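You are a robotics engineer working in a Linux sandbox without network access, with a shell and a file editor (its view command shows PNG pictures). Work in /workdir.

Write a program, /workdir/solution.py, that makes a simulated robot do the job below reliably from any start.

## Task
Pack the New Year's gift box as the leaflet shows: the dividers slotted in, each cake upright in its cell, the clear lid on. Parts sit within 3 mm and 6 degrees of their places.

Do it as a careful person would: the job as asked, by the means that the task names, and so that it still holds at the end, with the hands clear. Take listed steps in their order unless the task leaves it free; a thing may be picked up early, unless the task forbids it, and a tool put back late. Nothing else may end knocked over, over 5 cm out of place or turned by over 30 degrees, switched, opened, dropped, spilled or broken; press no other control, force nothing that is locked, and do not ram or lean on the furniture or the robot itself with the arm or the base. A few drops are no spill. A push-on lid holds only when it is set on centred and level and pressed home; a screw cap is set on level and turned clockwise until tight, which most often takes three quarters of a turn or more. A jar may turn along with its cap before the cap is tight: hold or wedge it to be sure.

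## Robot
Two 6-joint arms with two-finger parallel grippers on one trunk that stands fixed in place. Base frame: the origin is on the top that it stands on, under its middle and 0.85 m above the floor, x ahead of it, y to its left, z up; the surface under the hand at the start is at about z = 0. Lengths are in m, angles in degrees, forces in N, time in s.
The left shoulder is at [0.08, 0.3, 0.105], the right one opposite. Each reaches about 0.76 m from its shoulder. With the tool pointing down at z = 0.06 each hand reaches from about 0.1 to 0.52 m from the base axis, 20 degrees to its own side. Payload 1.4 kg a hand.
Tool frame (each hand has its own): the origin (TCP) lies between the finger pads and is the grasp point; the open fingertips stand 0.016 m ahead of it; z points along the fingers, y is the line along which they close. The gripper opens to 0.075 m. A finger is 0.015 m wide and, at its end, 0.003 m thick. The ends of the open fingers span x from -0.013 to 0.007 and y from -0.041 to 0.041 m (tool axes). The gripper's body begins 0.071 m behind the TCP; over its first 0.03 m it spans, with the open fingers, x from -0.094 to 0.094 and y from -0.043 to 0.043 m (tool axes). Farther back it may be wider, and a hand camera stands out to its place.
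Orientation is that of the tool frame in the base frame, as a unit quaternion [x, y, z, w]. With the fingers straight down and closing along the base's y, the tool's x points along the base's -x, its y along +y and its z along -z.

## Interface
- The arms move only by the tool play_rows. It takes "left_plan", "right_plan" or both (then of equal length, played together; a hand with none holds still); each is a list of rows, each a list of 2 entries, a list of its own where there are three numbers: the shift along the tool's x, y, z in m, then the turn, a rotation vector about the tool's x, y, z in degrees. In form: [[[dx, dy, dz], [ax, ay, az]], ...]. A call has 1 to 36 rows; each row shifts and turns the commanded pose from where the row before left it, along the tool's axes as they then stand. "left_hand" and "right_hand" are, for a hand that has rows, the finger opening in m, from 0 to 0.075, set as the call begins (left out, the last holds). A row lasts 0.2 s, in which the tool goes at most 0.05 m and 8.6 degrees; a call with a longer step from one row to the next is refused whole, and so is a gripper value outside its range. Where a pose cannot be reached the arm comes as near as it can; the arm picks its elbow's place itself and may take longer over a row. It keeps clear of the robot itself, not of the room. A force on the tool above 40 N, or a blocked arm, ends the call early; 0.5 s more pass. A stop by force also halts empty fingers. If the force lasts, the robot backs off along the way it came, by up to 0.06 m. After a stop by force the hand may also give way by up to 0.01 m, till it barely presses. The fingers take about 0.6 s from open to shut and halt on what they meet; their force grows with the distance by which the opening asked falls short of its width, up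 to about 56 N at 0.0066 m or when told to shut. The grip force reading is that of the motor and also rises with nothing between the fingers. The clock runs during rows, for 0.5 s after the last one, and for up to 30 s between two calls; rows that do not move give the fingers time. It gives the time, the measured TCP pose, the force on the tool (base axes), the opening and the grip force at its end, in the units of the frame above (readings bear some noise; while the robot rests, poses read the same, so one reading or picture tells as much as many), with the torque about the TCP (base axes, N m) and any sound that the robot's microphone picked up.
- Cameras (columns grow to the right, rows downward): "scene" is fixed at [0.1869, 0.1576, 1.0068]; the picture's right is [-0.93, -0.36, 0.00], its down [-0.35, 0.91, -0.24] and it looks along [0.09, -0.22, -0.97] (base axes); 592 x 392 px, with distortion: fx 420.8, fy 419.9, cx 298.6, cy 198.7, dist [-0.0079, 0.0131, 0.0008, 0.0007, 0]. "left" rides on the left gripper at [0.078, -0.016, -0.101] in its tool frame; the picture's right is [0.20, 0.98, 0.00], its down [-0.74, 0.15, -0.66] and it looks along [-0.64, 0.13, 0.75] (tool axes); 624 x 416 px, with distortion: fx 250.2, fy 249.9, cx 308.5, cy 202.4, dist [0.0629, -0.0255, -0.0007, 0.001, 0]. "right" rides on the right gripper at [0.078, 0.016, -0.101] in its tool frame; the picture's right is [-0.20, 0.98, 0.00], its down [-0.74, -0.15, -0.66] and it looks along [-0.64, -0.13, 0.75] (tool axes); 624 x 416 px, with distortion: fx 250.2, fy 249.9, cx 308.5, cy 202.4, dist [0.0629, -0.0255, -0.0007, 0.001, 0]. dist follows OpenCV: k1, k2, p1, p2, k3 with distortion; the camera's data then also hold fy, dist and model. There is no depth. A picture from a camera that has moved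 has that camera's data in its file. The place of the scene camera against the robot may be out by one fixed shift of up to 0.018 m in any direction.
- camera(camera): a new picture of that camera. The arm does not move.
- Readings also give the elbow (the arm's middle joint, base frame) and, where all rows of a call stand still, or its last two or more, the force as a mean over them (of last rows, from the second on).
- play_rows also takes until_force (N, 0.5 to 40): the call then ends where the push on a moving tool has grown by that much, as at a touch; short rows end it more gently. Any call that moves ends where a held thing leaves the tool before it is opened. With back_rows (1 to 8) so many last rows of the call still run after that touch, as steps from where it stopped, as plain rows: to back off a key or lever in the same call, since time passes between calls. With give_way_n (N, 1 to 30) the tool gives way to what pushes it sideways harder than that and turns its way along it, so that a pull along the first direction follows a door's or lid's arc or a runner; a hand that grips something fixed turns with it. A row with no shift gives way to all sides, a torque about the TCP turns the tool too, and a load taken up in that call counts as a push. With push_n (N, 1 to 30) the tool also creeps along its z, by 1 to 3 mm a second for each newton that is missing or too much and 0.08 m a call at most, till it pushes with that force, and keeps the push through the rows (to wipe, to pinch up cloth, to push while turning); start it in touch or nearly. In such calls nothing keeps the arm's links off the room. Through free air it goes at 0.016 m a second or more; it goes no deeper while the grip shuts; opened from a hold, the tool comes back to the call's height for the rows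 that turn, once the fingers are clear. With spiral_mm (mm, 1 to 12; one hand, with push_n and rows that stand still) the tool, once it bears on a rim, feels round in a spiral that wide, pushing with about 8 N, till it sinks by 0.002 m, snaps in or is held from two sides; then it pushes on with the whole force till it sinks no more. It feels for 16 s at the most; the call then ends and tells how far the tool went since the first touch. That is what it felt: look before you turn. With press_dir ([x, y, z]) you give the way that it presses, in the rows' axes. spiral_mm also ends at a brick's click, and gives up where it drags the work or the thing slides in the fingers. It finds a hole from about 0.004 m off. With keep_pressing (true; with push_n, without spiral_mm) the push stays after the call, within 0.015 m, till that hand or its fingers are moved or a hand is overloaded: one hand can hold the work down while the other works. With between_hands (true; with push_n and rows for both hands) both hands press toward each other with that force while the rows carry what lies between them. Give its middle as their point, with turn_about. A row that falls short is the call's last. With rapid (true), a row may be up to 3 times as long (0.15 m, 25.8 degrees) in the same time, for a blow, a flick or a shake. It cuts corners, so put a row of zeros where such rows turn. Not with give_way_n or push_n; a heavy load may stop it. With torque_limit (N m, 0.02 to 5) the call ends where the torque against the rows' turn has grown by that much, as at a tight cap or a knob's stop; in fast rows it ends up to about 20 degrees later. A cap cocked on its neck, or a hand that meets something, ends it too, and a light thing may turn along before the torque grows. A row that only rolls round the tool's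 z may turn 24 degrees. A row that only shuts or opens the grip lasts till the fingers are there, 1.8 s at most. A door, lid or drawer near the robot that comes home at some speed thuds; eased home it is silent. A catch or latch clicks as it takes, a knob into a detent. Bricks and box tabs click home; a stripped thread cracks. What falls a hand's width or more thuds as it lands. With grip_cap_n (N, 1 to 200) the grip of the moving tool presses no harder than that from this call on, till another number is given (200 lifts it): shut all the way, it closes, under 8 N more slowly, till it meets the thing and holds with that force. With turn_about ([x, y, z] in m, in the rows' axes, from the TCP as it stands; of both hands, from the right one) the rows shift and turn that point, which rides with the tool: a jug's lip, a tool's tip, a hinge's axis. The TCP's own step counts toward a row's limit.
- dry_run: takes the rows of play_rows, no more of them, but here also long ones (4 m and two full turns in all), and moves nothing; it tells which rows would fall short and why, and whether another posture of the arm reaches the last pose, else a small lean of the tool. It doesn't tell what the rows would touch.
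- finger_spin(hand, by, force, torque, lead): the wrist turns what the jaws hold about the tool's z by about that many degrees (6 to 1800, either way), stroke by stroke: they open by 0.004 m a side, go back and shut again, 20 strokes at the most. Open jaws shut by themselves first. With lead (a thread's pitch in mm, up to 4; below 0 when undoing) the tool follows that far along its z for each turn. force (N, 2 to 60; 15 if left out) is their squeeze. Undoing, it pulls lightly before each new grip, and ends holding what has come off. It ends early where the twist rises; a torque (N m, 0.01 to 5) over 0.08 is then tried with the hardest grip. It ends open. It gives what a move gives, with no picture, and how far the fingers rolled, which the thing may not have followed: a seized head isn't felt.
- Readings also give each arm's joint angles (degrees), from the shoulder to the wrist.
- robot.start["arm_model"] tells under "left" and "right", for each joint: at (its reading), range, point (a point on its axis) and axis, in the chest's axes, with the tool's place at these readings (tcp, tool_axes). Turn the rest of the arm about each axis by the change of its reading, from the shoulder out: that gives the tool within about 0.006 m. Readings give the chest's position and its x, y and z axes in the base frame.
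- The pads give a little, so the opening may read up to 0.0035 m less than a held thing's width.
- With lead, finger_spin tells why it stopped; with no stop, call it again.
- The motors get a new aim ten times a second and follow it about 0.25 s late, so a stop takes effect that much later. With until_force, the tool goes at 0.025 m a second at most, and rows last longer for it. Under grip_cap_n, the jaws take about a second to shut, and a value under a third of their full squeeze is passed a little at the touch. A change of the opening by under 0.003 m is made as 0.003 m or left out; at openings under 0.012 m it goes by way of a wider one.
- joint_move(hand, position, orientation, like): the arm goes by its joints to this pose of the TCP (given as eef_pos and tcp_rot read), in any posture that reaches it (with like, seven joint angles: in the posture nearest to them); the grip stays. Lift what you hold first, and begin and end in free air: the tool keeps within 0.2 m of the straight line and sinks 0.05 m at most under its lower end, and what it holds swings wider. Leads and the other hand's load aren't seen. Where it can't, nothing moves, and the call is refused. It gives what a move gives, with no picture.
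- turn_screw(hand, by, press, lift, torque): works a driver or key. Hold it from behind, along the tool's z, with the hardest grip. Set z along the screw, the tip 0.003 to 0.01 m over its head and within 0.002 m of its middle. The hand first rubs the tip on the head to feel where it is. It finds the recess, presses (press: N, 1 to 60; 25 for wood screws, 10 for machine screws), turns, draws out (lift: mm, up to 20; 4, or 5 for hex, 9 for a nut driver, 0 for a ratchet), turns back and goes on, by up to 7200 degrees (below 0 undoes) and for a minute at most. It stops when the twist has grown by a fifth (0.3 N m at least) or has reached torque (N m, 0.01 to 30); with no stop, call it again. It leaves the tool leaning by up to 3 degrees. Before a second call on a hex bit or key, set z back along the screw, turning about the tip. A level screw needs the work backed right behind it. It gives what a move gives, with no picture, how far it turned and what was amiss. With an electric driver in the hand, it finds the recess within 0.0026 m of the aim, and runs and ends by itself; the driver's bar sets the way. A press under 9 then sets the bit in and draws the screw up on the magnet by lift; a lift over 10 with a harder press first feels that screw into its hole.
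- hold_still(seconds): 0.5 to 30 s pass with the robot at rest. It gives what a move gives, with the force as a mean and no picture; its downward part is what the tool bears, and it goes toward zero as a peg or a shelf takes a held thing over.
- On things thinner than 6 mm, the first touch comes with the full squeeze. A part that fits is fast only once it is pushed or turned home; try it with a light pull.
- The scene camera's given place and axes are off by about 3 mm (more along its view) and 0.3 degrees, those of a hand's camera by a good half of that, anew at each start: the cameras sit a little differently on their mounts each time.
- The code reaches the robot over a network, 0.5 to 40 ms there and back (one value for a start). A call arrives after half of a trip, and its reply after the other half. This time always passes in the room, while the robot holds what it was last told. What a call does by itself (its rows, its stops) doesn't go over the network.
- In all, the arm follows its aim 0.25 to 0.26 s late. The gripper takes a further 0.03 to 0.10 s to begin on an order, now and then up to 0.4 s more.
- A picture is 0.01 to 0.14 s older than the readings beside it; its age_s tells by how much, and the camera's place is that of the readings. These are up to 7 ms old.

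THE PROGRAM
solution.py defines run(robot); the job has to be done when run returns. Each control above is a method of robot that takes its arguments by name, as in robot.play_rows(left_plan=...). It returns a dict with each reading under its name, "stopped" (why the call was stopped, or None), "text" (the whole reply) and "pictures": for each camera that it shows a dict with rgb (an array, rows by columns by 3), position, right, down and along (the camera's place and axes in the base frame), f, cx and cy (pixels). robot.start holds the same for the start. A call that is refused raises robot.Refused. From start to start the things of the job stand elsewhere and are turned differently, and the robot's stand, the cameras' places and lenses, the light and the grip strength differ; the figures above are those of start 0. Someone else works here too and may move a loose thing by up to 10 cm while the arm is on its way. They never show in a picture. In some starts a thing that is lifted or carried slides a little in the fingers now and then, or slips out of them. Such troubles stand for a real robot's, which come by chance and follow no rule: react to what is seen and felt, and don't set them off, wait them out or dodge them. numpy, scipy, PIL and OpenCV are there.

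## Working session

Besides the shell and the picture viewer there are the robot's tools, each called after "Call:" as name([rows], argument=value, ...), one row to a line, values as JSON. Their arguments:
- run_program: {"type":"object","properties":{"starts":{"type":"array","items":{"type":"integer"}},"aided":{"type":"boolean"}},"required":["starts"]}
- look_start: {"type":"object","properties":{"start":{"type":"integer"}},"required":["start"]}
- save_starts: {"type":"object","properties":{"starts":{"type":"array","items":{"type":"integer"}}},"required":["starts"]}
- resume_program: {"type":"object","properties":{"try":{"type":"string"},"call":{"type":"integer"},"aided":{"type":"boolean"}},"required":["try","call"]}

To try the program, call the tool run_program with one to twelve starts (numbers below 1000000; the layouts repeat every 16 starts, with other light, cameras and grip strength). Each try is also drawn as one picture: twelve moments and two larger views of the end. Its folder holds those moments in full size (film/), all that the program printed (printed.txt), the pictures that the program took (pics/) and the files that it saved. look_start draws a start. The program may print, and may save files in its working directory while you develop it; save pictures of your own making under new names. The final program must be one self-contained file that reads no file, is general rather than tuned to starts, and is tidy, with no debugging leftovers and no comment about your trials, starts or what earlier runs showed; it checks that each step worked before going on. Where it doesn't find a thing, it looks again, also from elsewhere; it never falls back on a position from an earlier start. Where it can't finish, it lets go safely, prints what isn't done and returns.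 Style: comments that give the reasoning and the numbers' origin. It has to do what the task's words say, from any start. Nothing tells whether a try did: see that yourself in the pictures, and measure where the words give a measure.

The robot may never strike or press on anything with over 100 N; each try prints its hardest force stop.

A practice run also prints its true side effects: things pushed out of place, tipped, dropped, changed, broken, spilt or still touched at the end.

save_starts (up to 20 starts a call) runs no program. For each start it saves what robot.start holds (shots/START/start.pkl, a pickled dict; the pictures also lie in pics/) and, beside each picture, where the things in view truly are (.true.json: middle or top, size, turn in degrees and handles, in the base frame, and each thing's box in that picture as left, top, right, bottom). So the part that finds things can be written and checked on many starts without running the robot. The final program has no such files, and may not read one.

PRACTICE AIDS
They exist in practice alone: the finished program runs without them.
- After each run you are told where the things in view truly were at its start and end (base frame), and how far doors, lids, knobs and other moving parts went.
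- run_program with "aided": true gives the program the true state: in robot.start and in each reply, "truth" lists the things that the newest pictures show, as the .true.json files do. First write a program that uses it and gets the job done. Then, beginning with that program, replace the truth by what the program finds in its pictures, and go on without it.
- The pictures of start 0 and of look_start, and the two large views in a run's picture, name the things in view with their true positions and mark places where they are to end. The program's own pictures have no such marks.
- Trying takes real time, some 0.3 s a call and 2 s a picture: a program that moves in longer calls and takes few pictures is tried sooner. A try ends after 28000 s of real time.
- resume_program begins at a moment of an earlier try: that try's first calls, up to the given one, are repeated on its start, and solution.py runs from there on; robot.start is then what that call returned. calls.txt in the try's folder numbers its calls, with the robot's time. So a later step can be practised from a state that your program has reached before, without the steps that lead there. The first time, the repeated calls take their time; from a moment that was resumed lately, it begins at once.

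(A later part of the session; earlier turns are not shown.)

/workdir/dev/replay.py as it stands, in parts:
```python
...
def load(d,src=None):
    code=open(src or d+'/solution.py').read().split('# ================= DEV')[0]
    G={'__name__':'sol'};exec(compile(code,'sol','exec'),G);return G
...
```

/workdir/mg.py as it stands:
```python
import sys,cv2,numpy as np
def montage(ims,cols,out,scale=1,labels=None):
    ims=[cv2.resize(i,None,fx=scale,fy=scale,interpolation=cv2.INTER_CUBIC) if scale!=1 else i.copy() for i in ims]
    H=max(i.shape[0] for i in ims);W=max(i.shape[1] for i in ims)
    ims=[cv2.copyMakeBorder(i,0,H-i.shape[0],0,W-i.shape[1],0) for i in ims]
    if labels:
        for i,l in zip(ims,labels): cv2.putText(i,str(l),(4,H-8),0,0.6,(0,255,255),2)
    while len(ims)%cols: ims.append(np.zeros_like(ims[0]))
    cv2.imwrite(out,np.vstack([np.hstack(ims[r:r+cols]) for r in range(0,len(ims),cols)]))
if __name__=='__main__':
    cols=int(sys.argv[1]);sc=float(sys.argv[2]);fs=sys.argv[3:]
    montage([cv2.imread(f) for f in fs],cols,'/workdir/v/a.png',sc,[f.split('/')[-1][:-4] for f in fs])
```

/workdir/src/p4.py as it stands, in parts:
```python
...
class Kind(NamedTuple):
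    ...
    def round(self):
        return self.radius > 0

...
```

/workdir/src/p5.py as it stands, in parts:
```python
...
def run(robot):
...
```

```bash
cd /workdir && cat dev/replay.py | head -120; sed -n '/^37[0-9] /,/^41[0-9] /p' /tmp/r104.txt | head -70
```

```text
"""replay.py RUN [first last] : trace of a logged run; pictures of fits for calls first..last"""
import sys,os,pickle,glob,time
os.environ['PARTS']=''
from PIL import Image
import numpy as np, cv2
sys.path.insert(0,'/workdir')
from mg import montage
np.set_printoptions(precision=1,suppress=True,linewidth=220)
import re
V=os.environ.get('V')
class End(BaseException): pass
class Fake:
    class Refused(Exception): pass
    def __init__(s,d):
        s.start,s.log=pickle.load(open(d+'/log.pkl','rb'));s.n=0
        s.files=[f for f in sorted(glob.glob(d+'/pics/*.png'),key=lambda f:int(os.path.basename(f).split('_')[0])) if not os.path.basename(f).startswith('000')]
        s.k=0;s.truth=s.start.get('truth',[]);s.time=0
    def __getattr__(s,name):
        def call(**k):
            if s.n>=len(s.log): raise End()
            n,kk,r=s.log[s.n];s.n+=1
            if n!=name: print('DIVERGED',s.n,n,name);raise End()
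            if isinstance(r,str): raise s.Refused(r)
            r=dict(r)
            if r.get('pictures'):
                P={}
                for c,p in r['pictures'].items():
                    f=s.files[s.k];s.k+=1;assert c in f,(c,f)
                    P[c]=dict(p,rgb=np.array(Image.open(f).convert('RGB')))
                r['pictures']=P
            s.truth=r.get('truth',s.truth);s.time=r.get('time',s.time);s.last=r
            return r
        return call
def load(d,src=None):
    code=open(src or d+'/solution.py').read().split('# ================= DEV')[0]
    G={'__name__':'sol'};exec(compile(code,'sol','exec'),G);return G
def draw(pic,items=(),box=None,s=1.5,gam=.65,text=''):
    x0,y0,x1,y1=box or (0,0,pic.columns,pic.rows)
    im=((pic.rgb[y0:y1,x0:x1,::-1].clip(0,255)/255.)**gam*255).astype(np.uint8);im=cv2.resize(im,None,fx=s,fy=s,interpolation=cv2.INTER_CUBIC)
    for P,col in items:
        for p in P: cv2.circle(im,tuple(np.round(((np.array(p)-[x0,y0]+.5)*s-.5)*16).astype(int).clip(-10**6,10**6).tolist()),14,col,-1,16,4)
    cv2.putText(im,text,(4,16),0,.5,(0,255,255),1,16)
    return im
def marks(pic,shape,pose,hidden=0):
    out=[];hidden=pic.hidden|hidden
    for P,uv,n,F,l in shape.edge_sets(pic,pose,2):
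        k=pic.shows(uv,hidden)
        if not k.any(): continue
        f,ok=pic.find_edges(F,uv[k],n[k],2,l);ok&=abs(((f-uv[k])*n[k]).sum(1))<1
        out+=[(uv[k][ok],(0,255,0)),(uv[k][~ok],(255,255,0))]
    return out
def replay(d,first=10**9,last=0,src=None,trace=(0,10**9),hook=None):
    G=load(d,src);R=Fake(d);fits=[];S={}
    def say(*a):
        f=S.pop('f',[]) if a[0].strip() in('load','thing') else []
        if a[0].strip()=='go': S['f']=[]
        if trace[0]<=R.n<=trace[1]: print(re.sub(r'(?<=\d)\. ',' ',re.sub(' +',' ',' '.join(str(x) for x in(R.n,*a,*f)))).replace('[ ','['))
    F0=G['Fit'].__init__
    def init(s,pic,shape,guess,cov,hidden=0,*a,**k):
        F0(s,pic,shape,guess,cov,hidden,*a,**k)
        if first<=R.n<=last: fits.append((R.n,pic,shape,s,hidden))
        if pic.columns>600:
            if V: say('   fit',getattr(shape,'colour','finger'),'%d/%d'%(s.met,s.due),s.change,'sd',np.sqrt(np.diag(s.covariance)))
            else: S.setdefault('f',[]).append('%d/%d'%(s.met,s.due))
    G['Fit'].__init__=init
    def wrap(cls,name):
        f=getattr(cls,name)
        def w(s,*a,**k):
            if cls.__name__=='Job': S['job']=s
            if name not in QUIET and name not in('lower','let_go','take'): say('>',name,*[getattr(x,'side',None) or getattr(x,'name',None) or '' for x in a])
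            r=f(s,*a,**k)
            if name=='go':
                e=G['six_of'](G['inverse'](a[-1])@s.pose);say('  go',s.side[0],'z%.0f'%a[-1][2,3],'miss',e,*(('q',s.angles.round(),'t%.0f'%R.time) if V else ()))
            elif name=='set_fingers': say('  fingers',a,'%.1f'%s.opening,R.last[s.side+'_grip_force'])
            elif name=='follow_load' and S['job'].load:
                j=S['job'];P=a[0].pose@j.held;say('  load',r,'box',rel(j,P),'held',G['six_of'](j.held)[:3],tr(j,j.load.kind,P))
            elif name=='follow': say('  thing',r,rel(s,a[1].pose),tr(s,a[1].kind,a[1].pose))
            elif r is False or r is np.False_: say('<',name,r)
            return r
        setattr(cls,name,w)
    def rel(j,P):
        Q=G['inverse'](j.box.pose)@P;y=G['yaw_of'](Q);return np.r_[Q[:3,3],G['six_of'](G['upright']((0,0,0),-y)@Q)[3:5],y]
    def tr(j,kind,P):
        if True:
            b=[t for t in R.truth if t['name']=='gift box'] or [t for n,k,r in R.log if not isinstance(r,str) for t in r.get('truth',[]) if t['name']=='gift box']
            if not b: return ''
            S['box']=G['upright']((1000*b[0]['centre'][0],1000*b[0]['centre'][1],11),b[0]['yaw']+90)
        T=[t for t in R.truth if kind.name in t['name'] and 'foot_top_z' in t]
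        if not T: return 'T?'
        q=(G['inverse'](j.box.pose)@P)[:3,3]
        c=[G['moved'](G['inverse'](S['box']),1000*np.array(t['centre'][:2]+t['foot_top_z'][:1])) for t in T]
        i=np.argmin([np.linalg.norm(x-q) for x in c]);return 'T %s tilt %s'%(c[i],T[i].get('tilt'))
    QUIET={'go','set_fingers','follow','follow_load'}
    for n in 'survey calibrate close_on take put aim let_go step slot_in cover set_in sits lower follow follow_load park'.split()+list(G.get('TRACE',[])):
        if hasattr(G['Job'],n): wrap(G['Job'],n)
    for n in('go','set_fingers'): wrap(G['Arm'],n)
    if hook: hook(G,R,S)
    try: G['run'](R)
    except End: print('end of log')
    return G,R,S,fits
def show(fits,cols=3,box=None,s=1.0):
    ims={}
    for n,pic,shape,f,h in fits: ims.setdefault(n,[pic,[]])[1].extend(marks(pic,shape,f.pose,h))
    L=[draw(p,m,box if p.columns>600 else None,s,text=str(n)) for n,(p,m) in ims.items()]
    H,W=max(i.shape[0] for i in L),max(i.shape[1] for i in L);cols=min(cols,len(L))
    o=np.zeros((H*-(-len(L)//cols),W*cols,3),np.uint8)
    for k,i in enumerate(L): o[k//cols*H:k//cols*H+i.shape[0],k%cols*W:k%cols*W+i.shape[1]]=i
    cv2.imwrite('/workdir/v/a.png',o)
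if __name__=='__main__':
    d='/workdir/runs/'+sys.argv[1];a=[int(x) for x in sys.argv[2:6]]
    tr_=(a[0],a[1]) if a else (0,10**9);f,l=(a[2],a[3]) if len(a)>2 else (10**9,0)
    def stop(G,R,S): R.log=R.log[:max(tr_[1],l)+1] if tr_[1]<len(R.log) and not R.start.get('truth') else R.log
    G,R,S,fits=replay(d,f,l,os.environ.get('SRC'),tr_,stop)
    if fits: show(fits,int(os.environ.get('COLS',3)),eval(os.environ.get('BOX','(150,40,470,330)')),float(os.environ.get('S',1.6)))
370 go r z88 miss [-1.1 0.2 -0.9 0.1 0.1 0.4]
371 thing False [231.6 31 -0 0 0 24.5] T [184.9 94.2 0 ] tilt 0 0/0 0/0
371 < take False
failed green tea cake False
372 fingers (83.89999999999999,) 74.9 0.1
373 go r z120 miss [-0.4 0.5 0.4 -0.1 -0 0 ]
373 > survey green tea cake
373 > park right
374 go r z151 miss [1.2 -0.8 -1.9 0 -0.1 -0.7]
374 > park left
375 > calibrate left
377 go l z106 miss [-0.8 0.4 1.4 -0.1 -0.1 -0 ]
378 thing True [184.7 94.7 -1.5 0 0 -63.8] T [183.7 93.3 0 ] tilt 0 34/38 73/87
379 go l z71 miss [1.1 0.1 2.7 0.1 0.4 -0.2]
380 thing True [184.1 94.9 -0.5 0 0 -63.8] T [183.7 93.3 0 ] tilt 0 45/45 56/83
381 go l z56 miss [1.4 -0.1 2.4 0.2 0.5 0.2]
382 thing True [184.3 94.3 -0.6 0 0 -63.8] T [183.7 93.3 0 ] tilt 0 45/46 50/80
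383 go l z55 miss [1 -0.2 2 0 0.1 -0.2]
384 thing True [183.9 94.6 -0.9 0 0 -63.8] T [183.7 93.3 0 ] tilt 0 42/46 52/80
385 go l z55 miss [0.1 -0.4 -0.6 0.1 0.3 -0.3]
386 thing True [184.1 94.2 -0.8 0 0 -63.8] T [183.7 93.3 0 ] tilt 0 42/46 60/84
386 > close_on left green tea cake
387 fingers (34.5,) 34.0 0.1
388 fingers (31.95,) 31.0 0.0
390 fingers (36.0,) 36.0 0.0
391 fingers (33.0,) 33.0 0.0
392 fingers (30.95,) 30.1 0.1
394 fingers (35.0,) 35.0 0.1
395 fingers (32.0,) 32.0 0.1
396 fingers (29.95,) 29.2 0.2
398 fingers (34.2,) 34.1 0.1
399 fingers (31.2,) 31.1 0.2
400 fingers (29.049999999999997,) 28.1 0.1
402 fingers (33.1,) 33.1 0.1
403 fingers (30.1,) 30.1 0.1
404 fingers (28.049999999999997,) 27.1 0.1
406 fingers (32.099999999999994,) 32.2 0.0
407 fingers (29.099999999999998,) 29.2 0.1
408 fingers (27.15,) 26.2 0.0
409 < close_on False
409 < take False
failed green tea cake False
410 fingers (35.2,) 35.0 0.0
```

```bash
cd /workdir && BOX="(0,0,624,416)" S=1.1 COLS=2 python3 dev/replay.py 030_start104 408 430 384 420
```

```text
long divider [ 0.3 -0.3] 0
short divider [-0.3 -0.5] 0
short divider [-0.2 -0.6] 0
short divider [-0.2 -0.5] 0
green tea cake [-0.2 -0.7] 0
canele [-0.3 -0.6] 0
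strawberry cake [-0.2 -0. ] 0
canele [-0.3  0.7] 0
canele [ 0.  -0.2] 0
strawberry cake [-0.2  1.2] 0
canele [0.2 1.5] 0
failed green tea cake False
408 fingers (27.15,) 26.2 0.0
409 < close_on False
409 < take False
failed green tea cake False
410 fingers (35.2,) 35.0 0.0
411 go l z90 miss [1.8 -0.4 2.2 0.2 0.3 -0.1]
411 > survey green tea cake
411 > park right
411 > park left
412 go l z115 miss [-0.6 0.3 0 -0.1 -0.1 0 ]
413 go l z151 miss [1.5 0.6 -2.2 0.1 -0.1 -0.1]
414 > calibrate left
416 go l z106 miss [-0.3 -1.7 1.9 0.5 -0.1 -0.2]
417 thing True [187.3 89 -1 0 0 -39.2] T [186 87 0.] tilt 0 0/0 87/87
418 go l z71 miss [-0.2 -0.2 0.2 0 0.2 -0.2]
419 thing True [187.7 89.1 -1.1 0 0 -39.2] T [186 87 0.] tilt 0 0/0 79/80
420 go l z55 miss [1.4 -0.2 1.4 0 0.3 0.3]
421 thing True [187.4 89.2 -0.9 0 0 -39.2] T [186 87 0.] tilt 0 0/0 79/80
422 go l z55 miss [-1 -0.4 -1.7 0.1 -0.3 -0.1]
423 thing True [187.2 89.3 -0.9 0 0 -39.2] T [186 87 0.] tilt 0 0/0 75/80
424 go l z55 miss [-0.1 -0.3 -0.1 0.1 -0 -0 ]
425 thing True [187.2 89.5 -1.2 0 0 -39.2] T [186 87 0.] tilt 0 0/0 78/80
425 > close_on left green tea cake
426 fingers (34.5,) 35.0 0.1
427 fingers (32.95,) 32.2 0.0
429 fingers (37.0,) 37.1 0.1
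430 fingers (34.0,) 34.1 0.1
green tea cake [ 0.7 -0.2] 0
lid [0.4 0.5] 0
```

View /workdir/v/a.png

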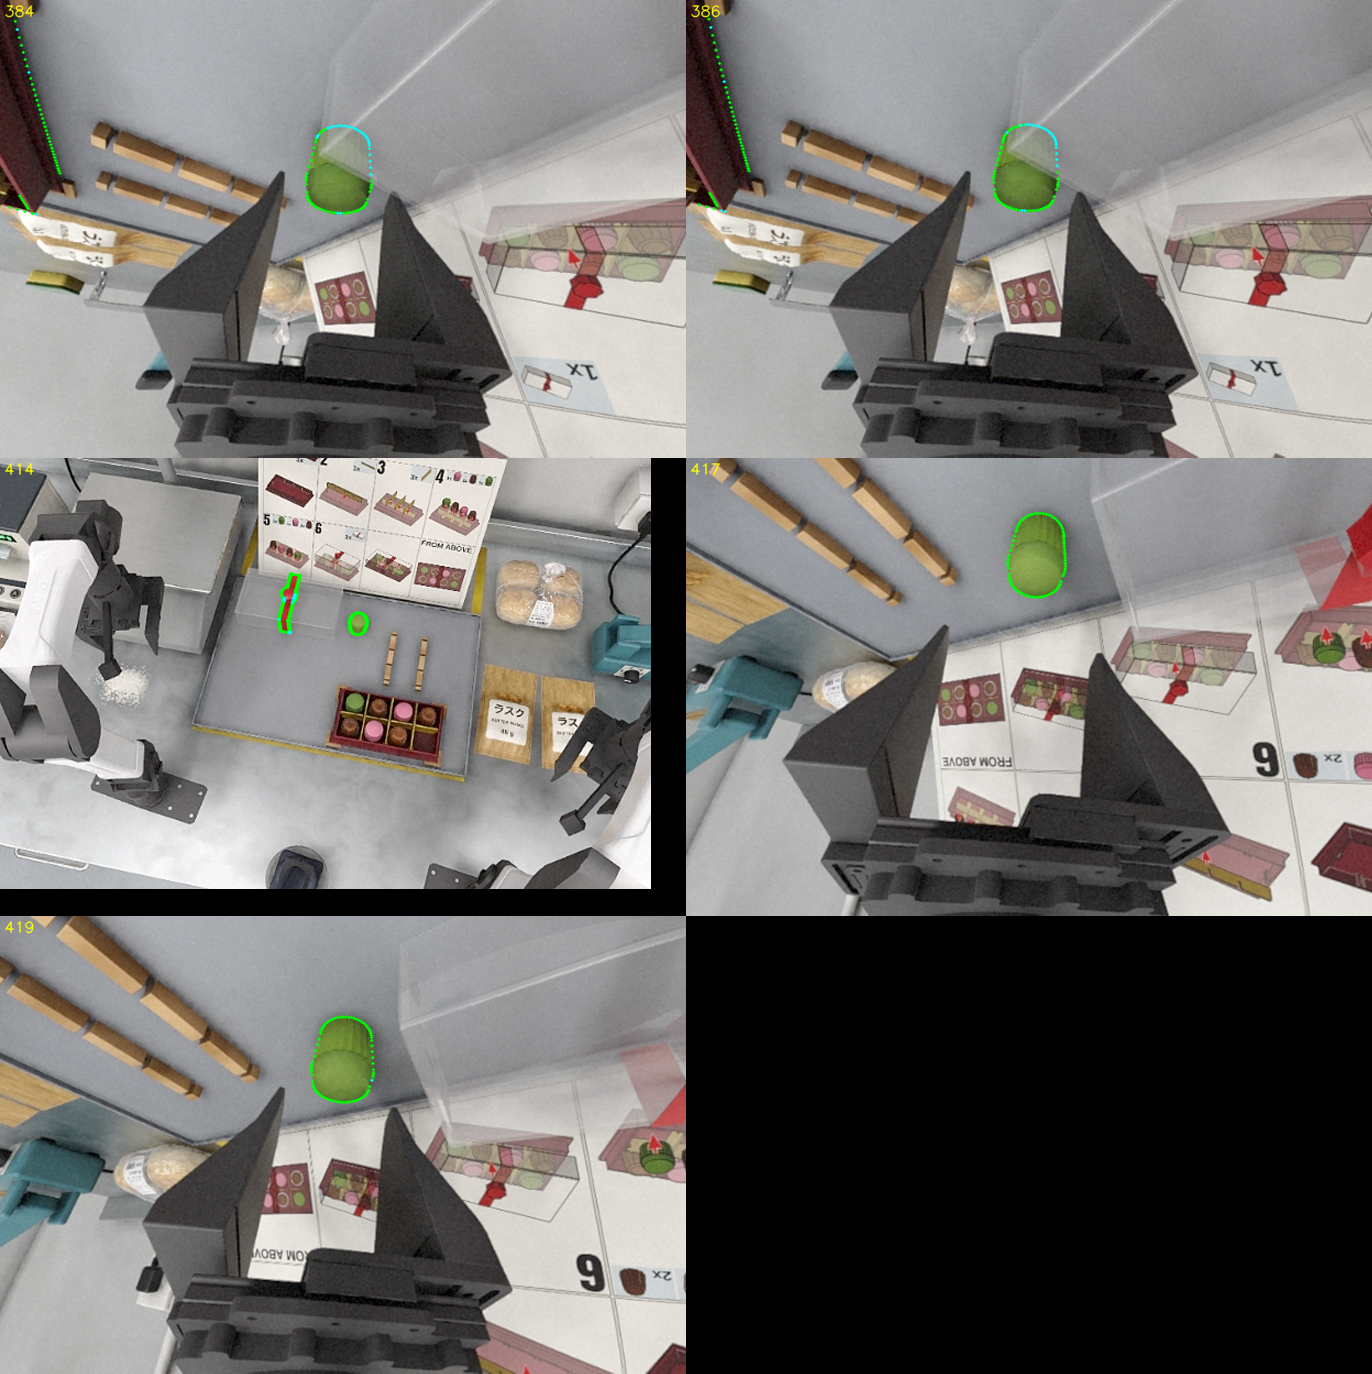

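```bash
cd /workdir && python3 - <<'E'
import pickle,numpy as np
s,L=pickle.load(open('runs/030_start104/log.pkl','rb'))
for i in list(range(378,412))+list(range(424,436)):
    n,k,r=L[i-1]
    T=r.get('truth',[])
    g=[t for t in T if 'green' in t['name'] and t['centre'][0]>0.3 or t['name'].endswith('lid')]
    print(i,n,r.get('left_opening'),r.get('left_eef_pos'),[(t['name'][:5],t['centre'],t.get('tilt')) for t in g])
E
BOX="(220,80,460,300)" S=3 COLS=2 python3 dev/replay.py 030_start104 500 430 386 386 >/dev/null; cp v/a.png v/b.png;BOX="(220,80,460,300)" S=3 COLS=2 python3 dev/replay.py 030_start104 500 430 425 425 > /dev/null; python3 -c "
import cv2,numpy as np
cv2.imwrite('v/a.png',np.hstack([cv2.imread('v/b.png'),cv2.imread('v/a.png')]))"
```

```text
378 camera None None [('green', [0.312, 0.0, 0.035], 0), ('green', [0.471, 0.048, 0.03], 0), ('gift ', [0.473, 0.181, 0.044], 0)]
379 play_rows 0.054 [0.4685, 0.0517, 0.0687] [('green', [0.312, 0.0, 0.035], 0), ('green', [0.471, 0.048, 0.03], 0), ('gift ', [0.473, 0.181, 0.044], 0)]
380 camera None None [('green', [0.312, 0.0, 0.035], 0), ('green', [0.471, 0.048, 0.03], 0), ('gift ', [0.473, 0.181, 0.044], 0)]
381 play_rows 0.054 [0.469, 0.0545, 0.0533] [('green', [0.312, 0.0, 0.035], 0), ('green', [0.471, 0.048, 0.03], 0), ('gift ', [0.473, 0.181, 0.044], 0)]
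382 camera None None [('green', [0.312, 0.0, 0.035], 0), ('green', [0.471, 0.048, 0.03], 0), ('gift ', [0.473, 0.181, 0.044], 0)]
383 play_rows 0.054 [0.4691, 0.0531, 0.0543] [('green', [0.312, 0.0, 0.035], 0), ('green', [0.471, 0.048, 0.03], 0), ('gift ', [0.473, 0.181, 0.044], 0)]
384 camera None None [('green', [0.312, 0.0, 0.035], 0), ('green', [0.471, 0.048, 0.03], 0), ('gift ', [0.473, 0.181, 0.044], 0)]
385 play_rows 0.054 [0.4676, 0.0532, 0.0568] [('green', [0.312, 0.0, 0.035], 0), ('green', [0.471, 0.048, 0.03], 0), ('gift ', [0.473, 0.181, 0.044], 0)]
386 camera None None [('green', [0.312, 0.0, 0.035], 0), ('green', [0.471, 0.048, 0.03], 0), ('gift ', [0.473, 0.181, 0.044], 0)]
387 play_rows 0.034 [0.4679, 0.053, 0.0593] [('green', [0.312, 0.0, 0.035], 0), ('green', [0.471, 0.048, 0.03], 0), ('gift ', [0.473, 0.181, 0.044], 0)]
388 play_rows 0.031 [0.468, 0.0534, 0.0592] [('green', [0.312, 0.0, 0.035], 0), ('green', [0.47, 0.048, 0.03], 0), ('gift ', [0.473, 0.181, 0.044], 0)]
389 play_rows 0.031 [0.468, 0.0534, 0.0592] [('green', [0.312, 0.0, 0.035], 0), ('green', [0.47, 0.048, 0.03], 0), ('gift ', [0.473, 0.181, 0.044], 0)]
390 play_rows 0.036 [0.4677, 0.0533, 0.0597] [('green', [0.312, 0.0, 0.035], 0), ('green', [0.47, 0.048, 0.03], 0), ('gift ', [0.473, 0.181, 0.044], 0)]
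391 play_rows 0.033 [0.4673, 0.0529, 0.0596] [('green', [0.312, 0.0, 0.035], 0), ('green', [0.47, 0.048, 0.03], 0), ('gift ', [0.473, 0.181, 0.044], 0)]
392 play_rows 0.0301 [0.4679, 0.0536, 0.0597] [('green', [0.312, 0.0, 0.035], 0), ('green', [0.47, 0.047, 0.03], 0), ('gift ', [0.473, 0.181, 0.044], 0)]
393 play_rows 0.03 [0.4679, 0.0536, 0.0597] [('green', [0.312, 0.0, 0.035], 0), ('green', [0.47, 0.047, 0.03], 0), ('gift ', [0.473, 0.181, 0.044], 0)]
394 play_rows 0.035 [0.4674, 0.0531, 0.0597] [('green', [0.312, 0.0, 0.035], 0), ('green', [0.47, 0.047, 0.03], 0), ('gift ', [0.473, 0.181, 0.044], 0)]
395 play_rows 0.032 [0.4679, 0.0535, 0.0598] [('green', [0.312, 0.0, 0.035], 0), ('green', [0.47, 0.047, 0.03], 0), ('gift ', [0.473, 0.181, 0.044], 0)]
396 play_rows 0.0292 [0.4675, 0.0531, 0.0601] [('green', [0.312, 0.0, 0.035], 0), ('green', [0.472, 0.045, 0.03], 0), ('gift ', [0.473, 0.181, 0.044], 0)]
397 play_rows 0.0292 [0.4675, 0.0531, 0.0601] [('green', [0.312, 0.0, 0.035], 0), ('green', [0.472, 0.045, 0.03], 0), ('gift ', [0.473, 0.181, 0.044], 0)]
398 play_rows 0.0341 [0.4673, 0.0533, 0.0605] [('green', [0.312, 0.0, 0.035], 0), ('green', [0.472, 0.045, 0.03], 0), ('gift ', [0.473, 0.181, 0.044], 0)]
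399 play_rows 0.0311 [0.4672, 0.0532, 0.0611] [('green', [0.312, 0.0, 0.035], 0), ('green', [0.472, 0.045, 0.03], 0), ('gift ', [0.473, 0.181, 0.044], 0)]
400 play_rows 0.0281 [0.4672, 0.0532, 0.061] [('green', [0.312, 0.0, 0.035], 0), ('green', [0.472, 0.045, 0.03], 0), ('gift ', [0.473, 0.181, 0.044], 0)]
401 play_rows 0.0281 [0.4672, 0.0532, 0.061] [('green', [0.312, 0.0, 0.035], 0), ('green', [0.472, 0.045, 0.03], 0), ('gift ', [0.473, 0.181, 0.044], 0)]
402 play_rows 0.0331 [0.4671, 0.0533, 0.061] [('green', [0.312, 0.0, 0.035], 0), ('green', [0.472, 0.045, 0.03], 0), ('gift ', [0.473, 0.181, 0.044], 0)]
403 play_rows 0.0301 [0.4675, 0.0538, 0.0613] [('green', [0.312, 0.0, 0.035], 0), ('green', [0.472, 0.045, 0.03], 0), ('gift ', [0.473, 0.181, 0.044], 0)]
404 play_rows 0.0271 [0.4671, 0.0532, 0.0612] [('green', [0.312, 0.0, 0.035], 0), ('green', [0.472, 0.045, 0.03], 0), ('gift ', [0.473, 0.181, 0.044], 0)]
405 play_rows 0.0271 [0.4671, 0.0532, 0.0612] [('green', [0.312, 0.0, 0.035], 0), ('green', [0.472, 0.045, 0.03], 0), ('gift ', [0.473, 0.181, 0.044], 0)]
406 play_rows 0.0322 [0.4677, 0.0539, 0.0611] [('green', [0.312, 0.0, 0.035], 0), ('green', [0.472, 0.045, 0.03], 0), ('gift ', [0.473, 0.181, 0.044], 0)]
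407 play_rows 0.0292 [0.4672, 0.0534, 0.0613] [('green', [0.312, 0.0, 0.035], 0), ('green', [0.472, 0.045, 0.03], 0), ('gift ', [0.473, 0.181, 0.044], 0)]
408 play_rows 0.0262 [0.4675, 0.0538, 0.0613] [('green', [0.312, 0.0, 0.035], 0), ('green', [0.474, 0.042, 0.03], 0), ('gift ', [0.473, 0.181, 0.044], 0)]
409 play_rows 0.0262 [0.4675, 0.0538, 0.0613] [('green', [0.312, 0.0, 0.035], 0), ('green', [0.474, 0.042, 0.03], 0), ('gift ', [0.473, 0.181, 0.044], 0)]
410 play_rows 0.035 [0.4671, 0.0532, 0.0613] [('green', [0.312, 0.0, 0.035], 0), ('green', [0.474, 0.042, 0.03], 0), ('gift ', [0.473, 0.181, 0.044], 0)]
411 play_rows 0.035 [0.4662, 0.0541, 0.0886] [('green', [0.312, 0.0, 0.035], 0), ('green', [0.474, 0.042, 0.03], 0), ('gift ', [0.473, 0.181, 0.044], 0)]
424 play_rows 0.054 [0.4708, 0.0465, 0.055] [('green', [0.312, 0.0, 0.035], 0), ('green', [0.474, 0.042, 0.03], 0), ('gift ', [0.473, 0.181, 0.044], 0)]
425 camera None None [('green', [0.312, 0.0, 0.035], 0), ('green', [0.474, 0.042, 0.03], 0), ('gift ', [0.473, 0.181, 0.044], 0)]
426 play_rows 0.035 [0.4707, 0.0462, 0.055] [('green', [0.312, 0.0, 0.035], 0), ('green', [0.474, 0.042, 0.03], 0), ('gift ', [0.473, 0.181, 0.044], 0)]
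427 play_rows 0.0322 [0.4705, 0.046, 0.055] [('green', [0.312, 0.0, 0.035], 0), ('green', [0.474, 0.042, 0.03], 0), ('gift ', [0.473, 0.181, 0.044], 0)]
428 play_rows 0.0322 [0.4705, 0.046, 0.055] [('green', [0.312, 0.0, 0.035], 0), ('green', [0.474, 0.042, 0.03], 0), ('gift ', [0.473, 0.181, 0.044], 0)]
429 play_rows 0.0371 [0.4705, 0.0458, 0.0556] [('green', [0.312, 0.0, 0.035], 0), ('green', [0.474, 0.042, 0.03], 0), ('gift ', [0.473, 0.181, 0.044], 0)]
430 play_rows 0.0341 [0.4705, 0.0458, 0.0556] [('green', [0.312, 0.0, 0.035], 0), ('green', [0.474, 0.042, 0.03], 0), ('gift ', [0.473, 0.181, 0.044], 0)]
431 play_rows 0.0312 [0.4705, 0.0458, 0.0556] [('green', [0.312, 0.0, 0.035], 0), ('green', [0.474, 0.042, 0.03], 0), ('gift ', [0.473, 0.181, 0.044], 0)]
432 play_rows 0.0311 [0.4705, 0.0458, 0.0556] [('green', [0.312, 0.0, 0.035], 0), ('green', [0.474, 0.042, 0.03], 0), ('gift ', [0.473, 0.181, 0.044], 0)]
433 play_rows 0.0361 [0.4705, 0.0458, 0.0556] [('green', [0.312, 0.0, 0.035], 0), ('green', [0.474, 0.042, 0.03], 0), ('gift ', [0.473, 0.181, 0.044], 0)]
434 play_rows 0.0331 [0.4705, 0.0458, 0.0556] [('green', [0.312, 0.0, 0.035], 0), ('green', [0.474, 0.042, 0.03], 0), ('gift ', [0.473, 0.181, 0.044], 0)]
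435 play_rows 0.0304 [0.4705, 0.0458, 0.0556] [('green', [0.312, 0.0, 0.035], 0), ('green', [0.474, 0.042, 0.03], 0), ('gift ', [0.473, 0.181, 0.044], 0)]
```

View /workdir/v/a.png

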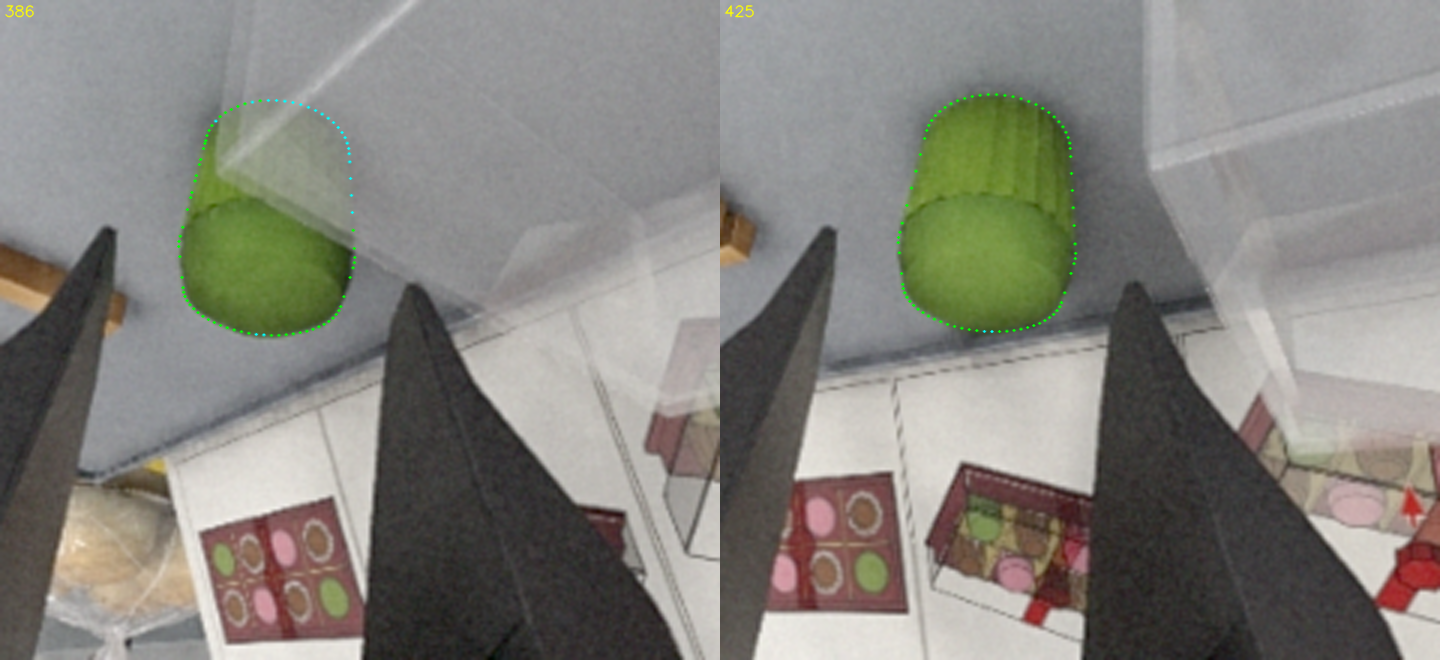

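```bash
cd /workdir && awk '$1>=206 && $1<=226' /tmp/r101.txt | cut -c1-170; echo ....; grep -n "halted\|lid" /tmp/r101.txt | head; awk '$1>=455' /tmp/r101.txt | cut -c1-170 | head -50
```

```text
206 go r z86 miss [2.6 -0 3.4 -0 0.5 -0 ]
207 load True box [229.4 -47.1 25.7 0.2 0.3 17.1] held [20 0.1 40.8] T [229.1 -50.1 25 ] tilt 1 0/0 57/70 53/66
208 go r z112 miss [0.5 -0 2.2 0 0 0 ]
209 go r z112 miss [-0.8 1.5 -0.2 -0.5 0.3 -0.3]
209 > set_in right 
209 > aim right 
210 load True box [21.6 -20 56.4 0.1 0.1 34.1] held [20 0.1 40.7] T [21.7 -19.6 56 ] tilt 0 75/79 62/73 55/65
211 go r z95 miss [0.8 -1.4 0.3 0.4 0.3 0.6]
212 load True box [21.7 -23.8 37.9 -0.3 0.5 32.5] held [20 0 40.6] T [22.4 -23.6 37 ] tilt 1 82/86 54/65 57/66
213 go r z77 miss [2.6 -0.9 1 -0.1 0.3 0.1]
214 load True box [23.8 -22.1 18.5 0 -6 33.2] held [17.7 -0.1 42.4] T [21.4 -23.6 18 ] tilt 0 91/101 26/36 35/36
215 go r z63 miss [1.1 -0.4 -0.6 0.2 0.1 -0.3]
215 > aim right 
216 load True box [21.2 -23.5 6.3 -0.3 0.1 33.4] held [17.5 0.2 42.4] T [20.4 -23.5 4 ] tilt 5 96/113 24/29 22/29
218 load True box [24.2 -21.4 7.1 -0.3 -0.6 33.4] held [17.7 -0 42.4] T [22.5 -22.6 4 ] tilt 12 93/111 27/32 27/32
220 load True box [22.6 -21.1 6.9 -0 -0.4 33.5] held [17.7 -0 42.4] T [21.5 -21.6 4 ] tilt 10 94/113 29/32 28/31
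221 fingers (40.0,) 39.8 0.0
222 go r z94 miss [1.1 -0 0.8 0 0.1 0.1]
222 > sits right 
223 thing True [19.6 -23.9 4.7 0 0 33.3] T [18.3 -24.3 5 ] tilt 0 99/110 38/46
224 go r z113 miss [0.1 0 -0.3 -0 -0.2 -0 ]
225 thing True [18.9 -24.2 4.9 0 0 33.3] T [18.3 -24.3 5 ] tilt 0 97/106 37/47
226 go r z133 miss [-0 -0.1 -0.6 -0 0.1 -0 ]
....
519:430 > step lid 
520:430 > survey lid
532:440 > close_on left lid
535:halted lid stopped in row 9 (left hand): the held thing left the tool; the commanded p 9.6 0.0
536:put again lid
540:halted or lost lid Lost()
541:failed lid True
544:447 > survey lid
557:459 > close_on left lid
584:lid [ 0.1 -0.7] 0
long divider [ 0.5 -0.3] 0
short divider [0.  0.1] 0
short divider [-0.3 -0.5] 0
short divider [-0.3 -0.4] 0
green tea cake [1.  1.2] 0
canele [0.4 0.1] 0
not seated strawberry cake [-2.3 -2.1] [-2.9 -2.5] [-3.3 -2.7]
strawberry cake [0.7 0.8] 0
canele [-0.6 -1. ] 0
canele [-0.7 -0.3] 0
strawberry cake [ 0.7 -0.2] 0
canele [-0.   0.4] 0
green tea cake [0.3 0.4] 0
halted lid stopped in row 9 (left hand): the held thing left the tool; the commanded p 9.6 0.0
put again lid
halted or lost lid Lost()
failed lid True
455 thing True [177.8 176.3 -1.3 0 0 2 ] T [177.6 175 0 ] tilt 0 46/47 86/135
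456 go l z80 miss [-1.3 0.2 -2.2 0 -0.1 0.2]
457 thing True [177.8 176.6 -2 0 0 2 ] T [177.6 175 0 ] tilt 0 39/45 73/127
458 go l z79 miss [0.8 0.3 0.4 -0.2 0.1 0.1]
459 thing True [177.8 176.6 -1.7 0 0 2.1] T [177.6 175 0 ] tilt 0 43/46 68/119
459 > close_on left lid
460 fingers (0, 10) 29.0 11.7
460 > put left 
461 go l z110 miss [2.3 -1.1 1.2 0.2 0.5 -0.1]
462 load True box [175.6 178.7 27.6 1.2 0.9 2 ] held [24.2 0.1 64.8] T [175.8 177.2 28 ] tilt 1 43/44 69/115 67/117
463 go l z136 miss [1.9 -1.1 0.5 -0 -0.1 0 ]
464 go l z136 miss [0.1 0.4 1.1 -0.1 0 -0.2]
464 > cover left 
464 > aim left 
465 load True box [-0.1 -0.3 54.6 -0.2 0.2 0 ] held [24.2 -0.1 64.7] T [0.9 -1.1 53 ] tilt 1 56/59 71/92 72/94
466 go l z117 miss [-0.2 0.8 0.3 0 0.1 -0.1]
467 load True box [0.9 -0.6 36.6 -0.9 -0.3 0.2] held [23.6 -0.4 65 ] T [0.9 -1.1 35 ] tilt 1 49/55 58/79 61/79
467 > aim left 
468 load True box [0.9 -0.7 36.6 -1 -0.1 -0.1] held [23.6 -0.5 65 ] T [0.9 -1.1 35 ] tilt 1 49/55 58/79 57/79
469 go l z99 miss [0.7 0.5 0.6 0.2 0.1 0.1]
470 load True box [0.2 0.9 18.2 0.8 0.3 0.1] held [24 -0.3 64.7] T [1 -0.1 18 ] tilt 0 56/64 55/76 54/79
471 go l z88 miss [2.2 -0.4 1.6 0.1 0.6 -0.1]
472 load True box [-0.6 1.2 5.5 0.4 0.1 0.3] held [23.7 0 65 ] T [0.1 1 6 ] tilt 0 49/62 55/82 55/82
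472 > aim left 
473 load True box [-0.6 1.2 5.5 0.4 0.1 0.4] held [23.7 0 65 ] T [0 0 6.] tilt 0 45/60 57/83 57/83
475 load True box [-0.2 0.3 6.1 0.4 -0.1 -0.1] held [23.8 -0 65 ] T [0 0 6.] tilt 0 37/56 55/82 54/81
476 go l z82 miss [-1.6 -0.4 -2.4 -0 -0.2 0.1]
477 load True box [-0.1 -0.6 4.9 0.1 0.1 -0.1] held [24.2 -0.2 64.9] T [-0.1 -1 5 ] tilt 0 38/59 56/81 52/82
478 fingers (38.0,) 38.2 0.1
479 go l z115 miss [2.8 -0 2.3 -0 0.5 -0 ]
479 > sits left 
480 thing True [0.1 -0.7 4.8 0 0 -0.1] T [-0.1 -1 5 ] tilt 0 50/75 84/99
lid [ 0.1 -0.7] 0
```

```bash
cd /workdir && sed -n 519,552p /tmp/r101.txt | cut -c1-170; python3 - <<'E'
import pickle,numpy as np
s,L=pickle.load(open('runs/030_start101/log.pkl','rb'))
for i in range(440,449):
    n,k,r=L[i-1]
    T=r.get('truth',[])
    print(i,n,r.get('left_opening'),r.get('left_eef_pos'),[(t['name'][:5],t['centre'],t.get('tilt')) for t in T if t['name'].endswith('lid')], r['text'][:300] if r.get('stopped') else '')
E
BOX="(220,60,460,280)" S=2.2 COLS=3 python3 dev/replay.py 030_start101 500 230 210 220 >/dev/null
```

```text
430 > step lid 
430 > survey lid
430 > park right
431 go r z115 miss [-1.2 -0.1 -0.1 0 -0.4 0 ]
432 go r z151 miss [0.6 -3.3 -1 1.2 0.2 0.5]
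432 > park left
433 > calibrate left
435 go l z116 miss [-2.5 0.7 -1.1 -0.3 -0.4 0.2]
436 thing True [176.7 176.3 -1.5 0 0 -0.1] T [176.6 175.1 0 ] tilt 0 41/45 86/115
437 go l z99 miss [1.1 1.1 3 0 0.3 -0 ]
438 thing True [176.5 176.5 -1.4 0 0 -0.1] T [176.6 175.1 0 ] tilt 0 47/47 84/135
439 go l z80 miss [0.1 0.7 1.3 0 0.2 0.1]
440 thing True [176.5 176.5 -1.4 0 0 -0 ] T [176.6 175.1 0 ] tilt 0 44/46 63/118
440 > close_on left lid
441 fingers (0, 10) 29.0 12.4
441 > put left 
halted lid stopped in row 9 (left hand): the held thing left the tool; the commanded p 9.6 0.0
put again lid
443 load False box [175 177.2 28 0.2 0.5 -0 ] held [23.8 -0.1 63.6] T [177.6 175 0 ] tilt 0 44/45 0/122 6/124
444 go l z117 miss [0.2 0.3 1.5 -0.1 -0.1 0.1]
445 load False box [175.8 176.9 36.6 0.1 0.3 -0.1] held [23.8 -0.1 63.6] T [177.6 175 0 ] tilt 0 45/45 0/127 8/126
halted or lost lid Lost()
failed lid True
446 fingers (14,) 13.9 0.1
447 go l z148 miss [-0.1 -0.3 -0.4 0 -0 0 ]
447 > survey lid
447 > park right
447 > park left
449 go l z151 miss [2.5 -0.2 -0.6 -0 0.3 0.1]
450 > calibrate left
452 go l z116 miss [-1.9 1.3 -0.2 0 -0.2 0.3]
453 thing True [178.1 176.1 -1.6 0 0 2 ] T [177.6 175 0 ] tilt 0 45/45 89/119
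454 go l z98 miss [1.9 0.6 1.3 -0.1 0.3 0.1]
455 thing True [177.8 176.3 -1.3 0 0 2 ] T [177.6 175 0 ] tilt 0 46/47 86/135
440 camera None None [('gift ', [0.46, 0.099, 0.044], 0)] 
441 play_rows 0.029 [0.4592, 0.1066, 0.0758] [('gift ', [0.461, 0.1, 0.044], 0)] 
442 play_rows 0.0096 [0.4575, 0.1073, 0.1049] [('gift ', [0.461, 0.099, 0.044], 0)] time: 557.7
left_eef_pos: [0.4575, 0.1073, 0.1049]
left_tcp_rot: [0.459, 0.867, -0.101, 0.163]
left_contact_force: [-1.7, 0.8, -0.2]
left_torque: [-0.04, -0.01, -0.02]
left_opening: 0.0096
left_grip_force: 0.0
left_joint angles: [23.9, 29.7, 0.0, 71.5, 60.7, 77.3, -29.9]
left_elbow: [0.198, 0.239, 0
443 camera None None [('gift ', [0.461, 0.099, 0.044], 0)] 
444 play_rows 0.0 [0.458, 0.1072, 0.1132] [('gift ', [0.461, 0.099, 0.044], 0)] 
445 camera None None [('gift ', [0.461, 0.099, 0.044], 0)] 
446 play_rows 0.0139 [0.4576, 0.1077, 0.1154] [('gift ', [0.461, 0.099, 0.044], 0)] 
447 play_rows 0.0139 [0.4574, 0.1078, 0.1458] [('gift ', [0.461, 0.099, 0.044], 0)] 
448 joint_move 0.0139 [0.4569, 0.1077, 0.1458] [('gift ', [0.461, 0.099, 0.044], 0)] 
```

View /workdir/v/a.png

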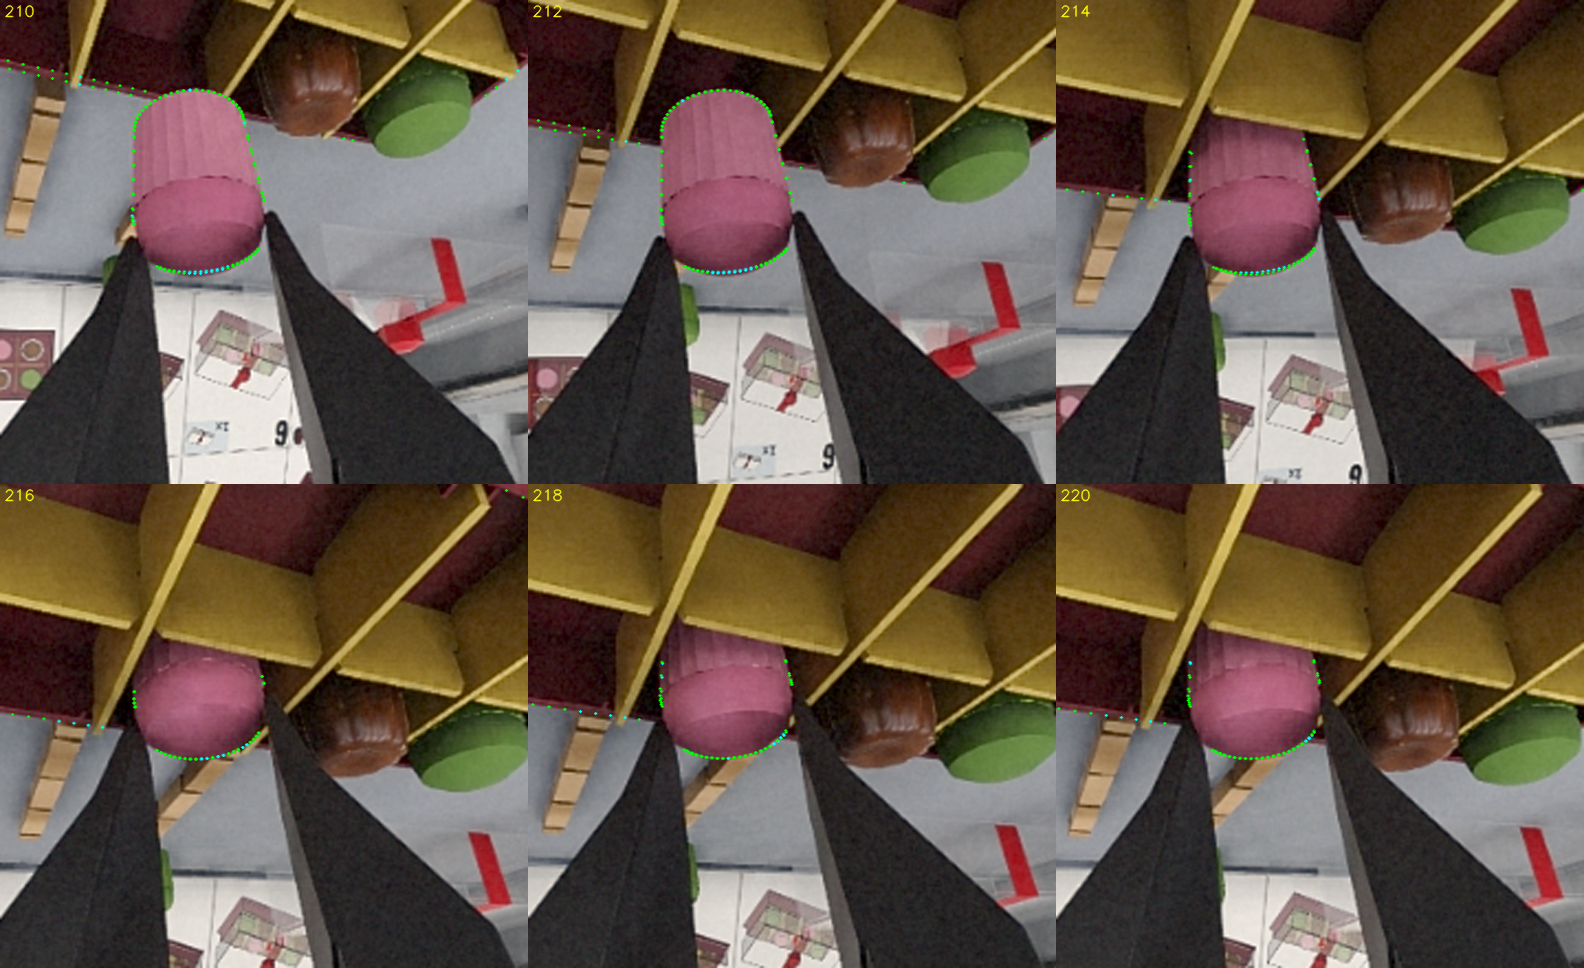

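```bash
cd /workdir && python3 - <<'E'
import pickle,numpy as np,glob
D=[]
for d in sorted(glob.glob('runs/030_*')):
    s,L=pickle.load(open(d+'/log.pkl','rb'))
    last={};run={}
    for i,(n,k,r) in enumerate(L):
        if n=='camera': continue
        for side in('left','right'):
            p=np.array(r[side+'_eef_pos'])*1000
            if n=='play_rows' and side+'_plan' in k:
                z=np.abs(np.array(k[side+'_plan'])).max()<1e-7
                if z: run.setdefault(side,last[side])
                elif side in run: D.append(np.linalg.norm(last[side]-run.pop(side)))
            last[side]=p
print(len(D),np.percentile(D,[50,75,90,97,100]).round(1))
E
cat dev/cakeset.py | head -60
```

```text
123 [1.2 1.8 3.9 4.8 5.8]
"""cakeset.py RUN... : collect cake looks (with truth) into /tmp/cakes/RUN.pkl"""
import sys;sys.path.insert(0,'/workdir/dev')
from replay import *
import io,contextlib
os.makedirs('/workdir/v/cakes',exist_ok=True)
def collect(run):
    out=[]
    def hook(G,R,S):
        J=G['Job'];inv=G['inverse']
        P0=G['Picture'].__init__
        def pinit(s,data): P0(s,data);s.data=data
        G['Picture'].__init__=pinit
        sc=J.screen
        def screen(j,arm,pic,thing,pose):
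            m=sc(j,arm,pic,thing,pose)
            k=thing.kind
            if k.round:
                b=[t for t in R.truth if t['name']=='gift box'] or [t for n,kk,r in R.log if not isinstance(r,str) for t in r.get('truth',[]) if t['name']=='gift box']
                T=[t for t in R.truth if k.name in t['name'] and 'foot_top_z' in t]
                if b and T and not b[0].get('tilt'):
                    B=G['upright']((1000*b[0]['centre'][0],1000*b[0]['centre'][1],11),b[0]['yaw']+90)
                    q=(inv(j.box.pose)@pose)[:3,3]
                    c=[G['moved'](inv(B),1000*np.array(t['centre'][:2]+t['foot_top_z'][:1])) for t in T]
                    i=np.argmin([np.linalg.norm(x-q) for x in c])
                    rec=dict(run=run,n=R.n,kind=k.name,data=pic.data,hidden=pic.hidden.copy(),screen=m,held=thing is j.load,
                       cam=inv(j.box.pose)@arm.camera,pose=inv(j.box.pose)@pose,truth=c[i],tilt=T[i].get('tilt'),mount=arm.mount.copy(),seat=None if j.seat is None else j.seat.copy(),
                       opening=arm.opening,box_seen=pic.box_seen,others=[(o.kind.name,inv(j.box.pose)@o.pose) for o in j.packed])
                    if not rec['held']:
                        g,sl=arm.expect(pose);rec['cov']=sl@arm.covariance@sl.T
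                    out.append(rec)
            return m
        J.screen=screen
    with contextlib.redirect_stdout(io.StringIO()):
        try: replay('/workdir/runs/'+run,trace=(0,0),hook=hook)
        except Exception as e: print(e,file=sys.stderr)
    pickle.dump(out,open(f'/workdir/v/cakes/{run}.pkl','wb'));print(run,len(out))
for r in sys.argv[1:]: collect(r)
```

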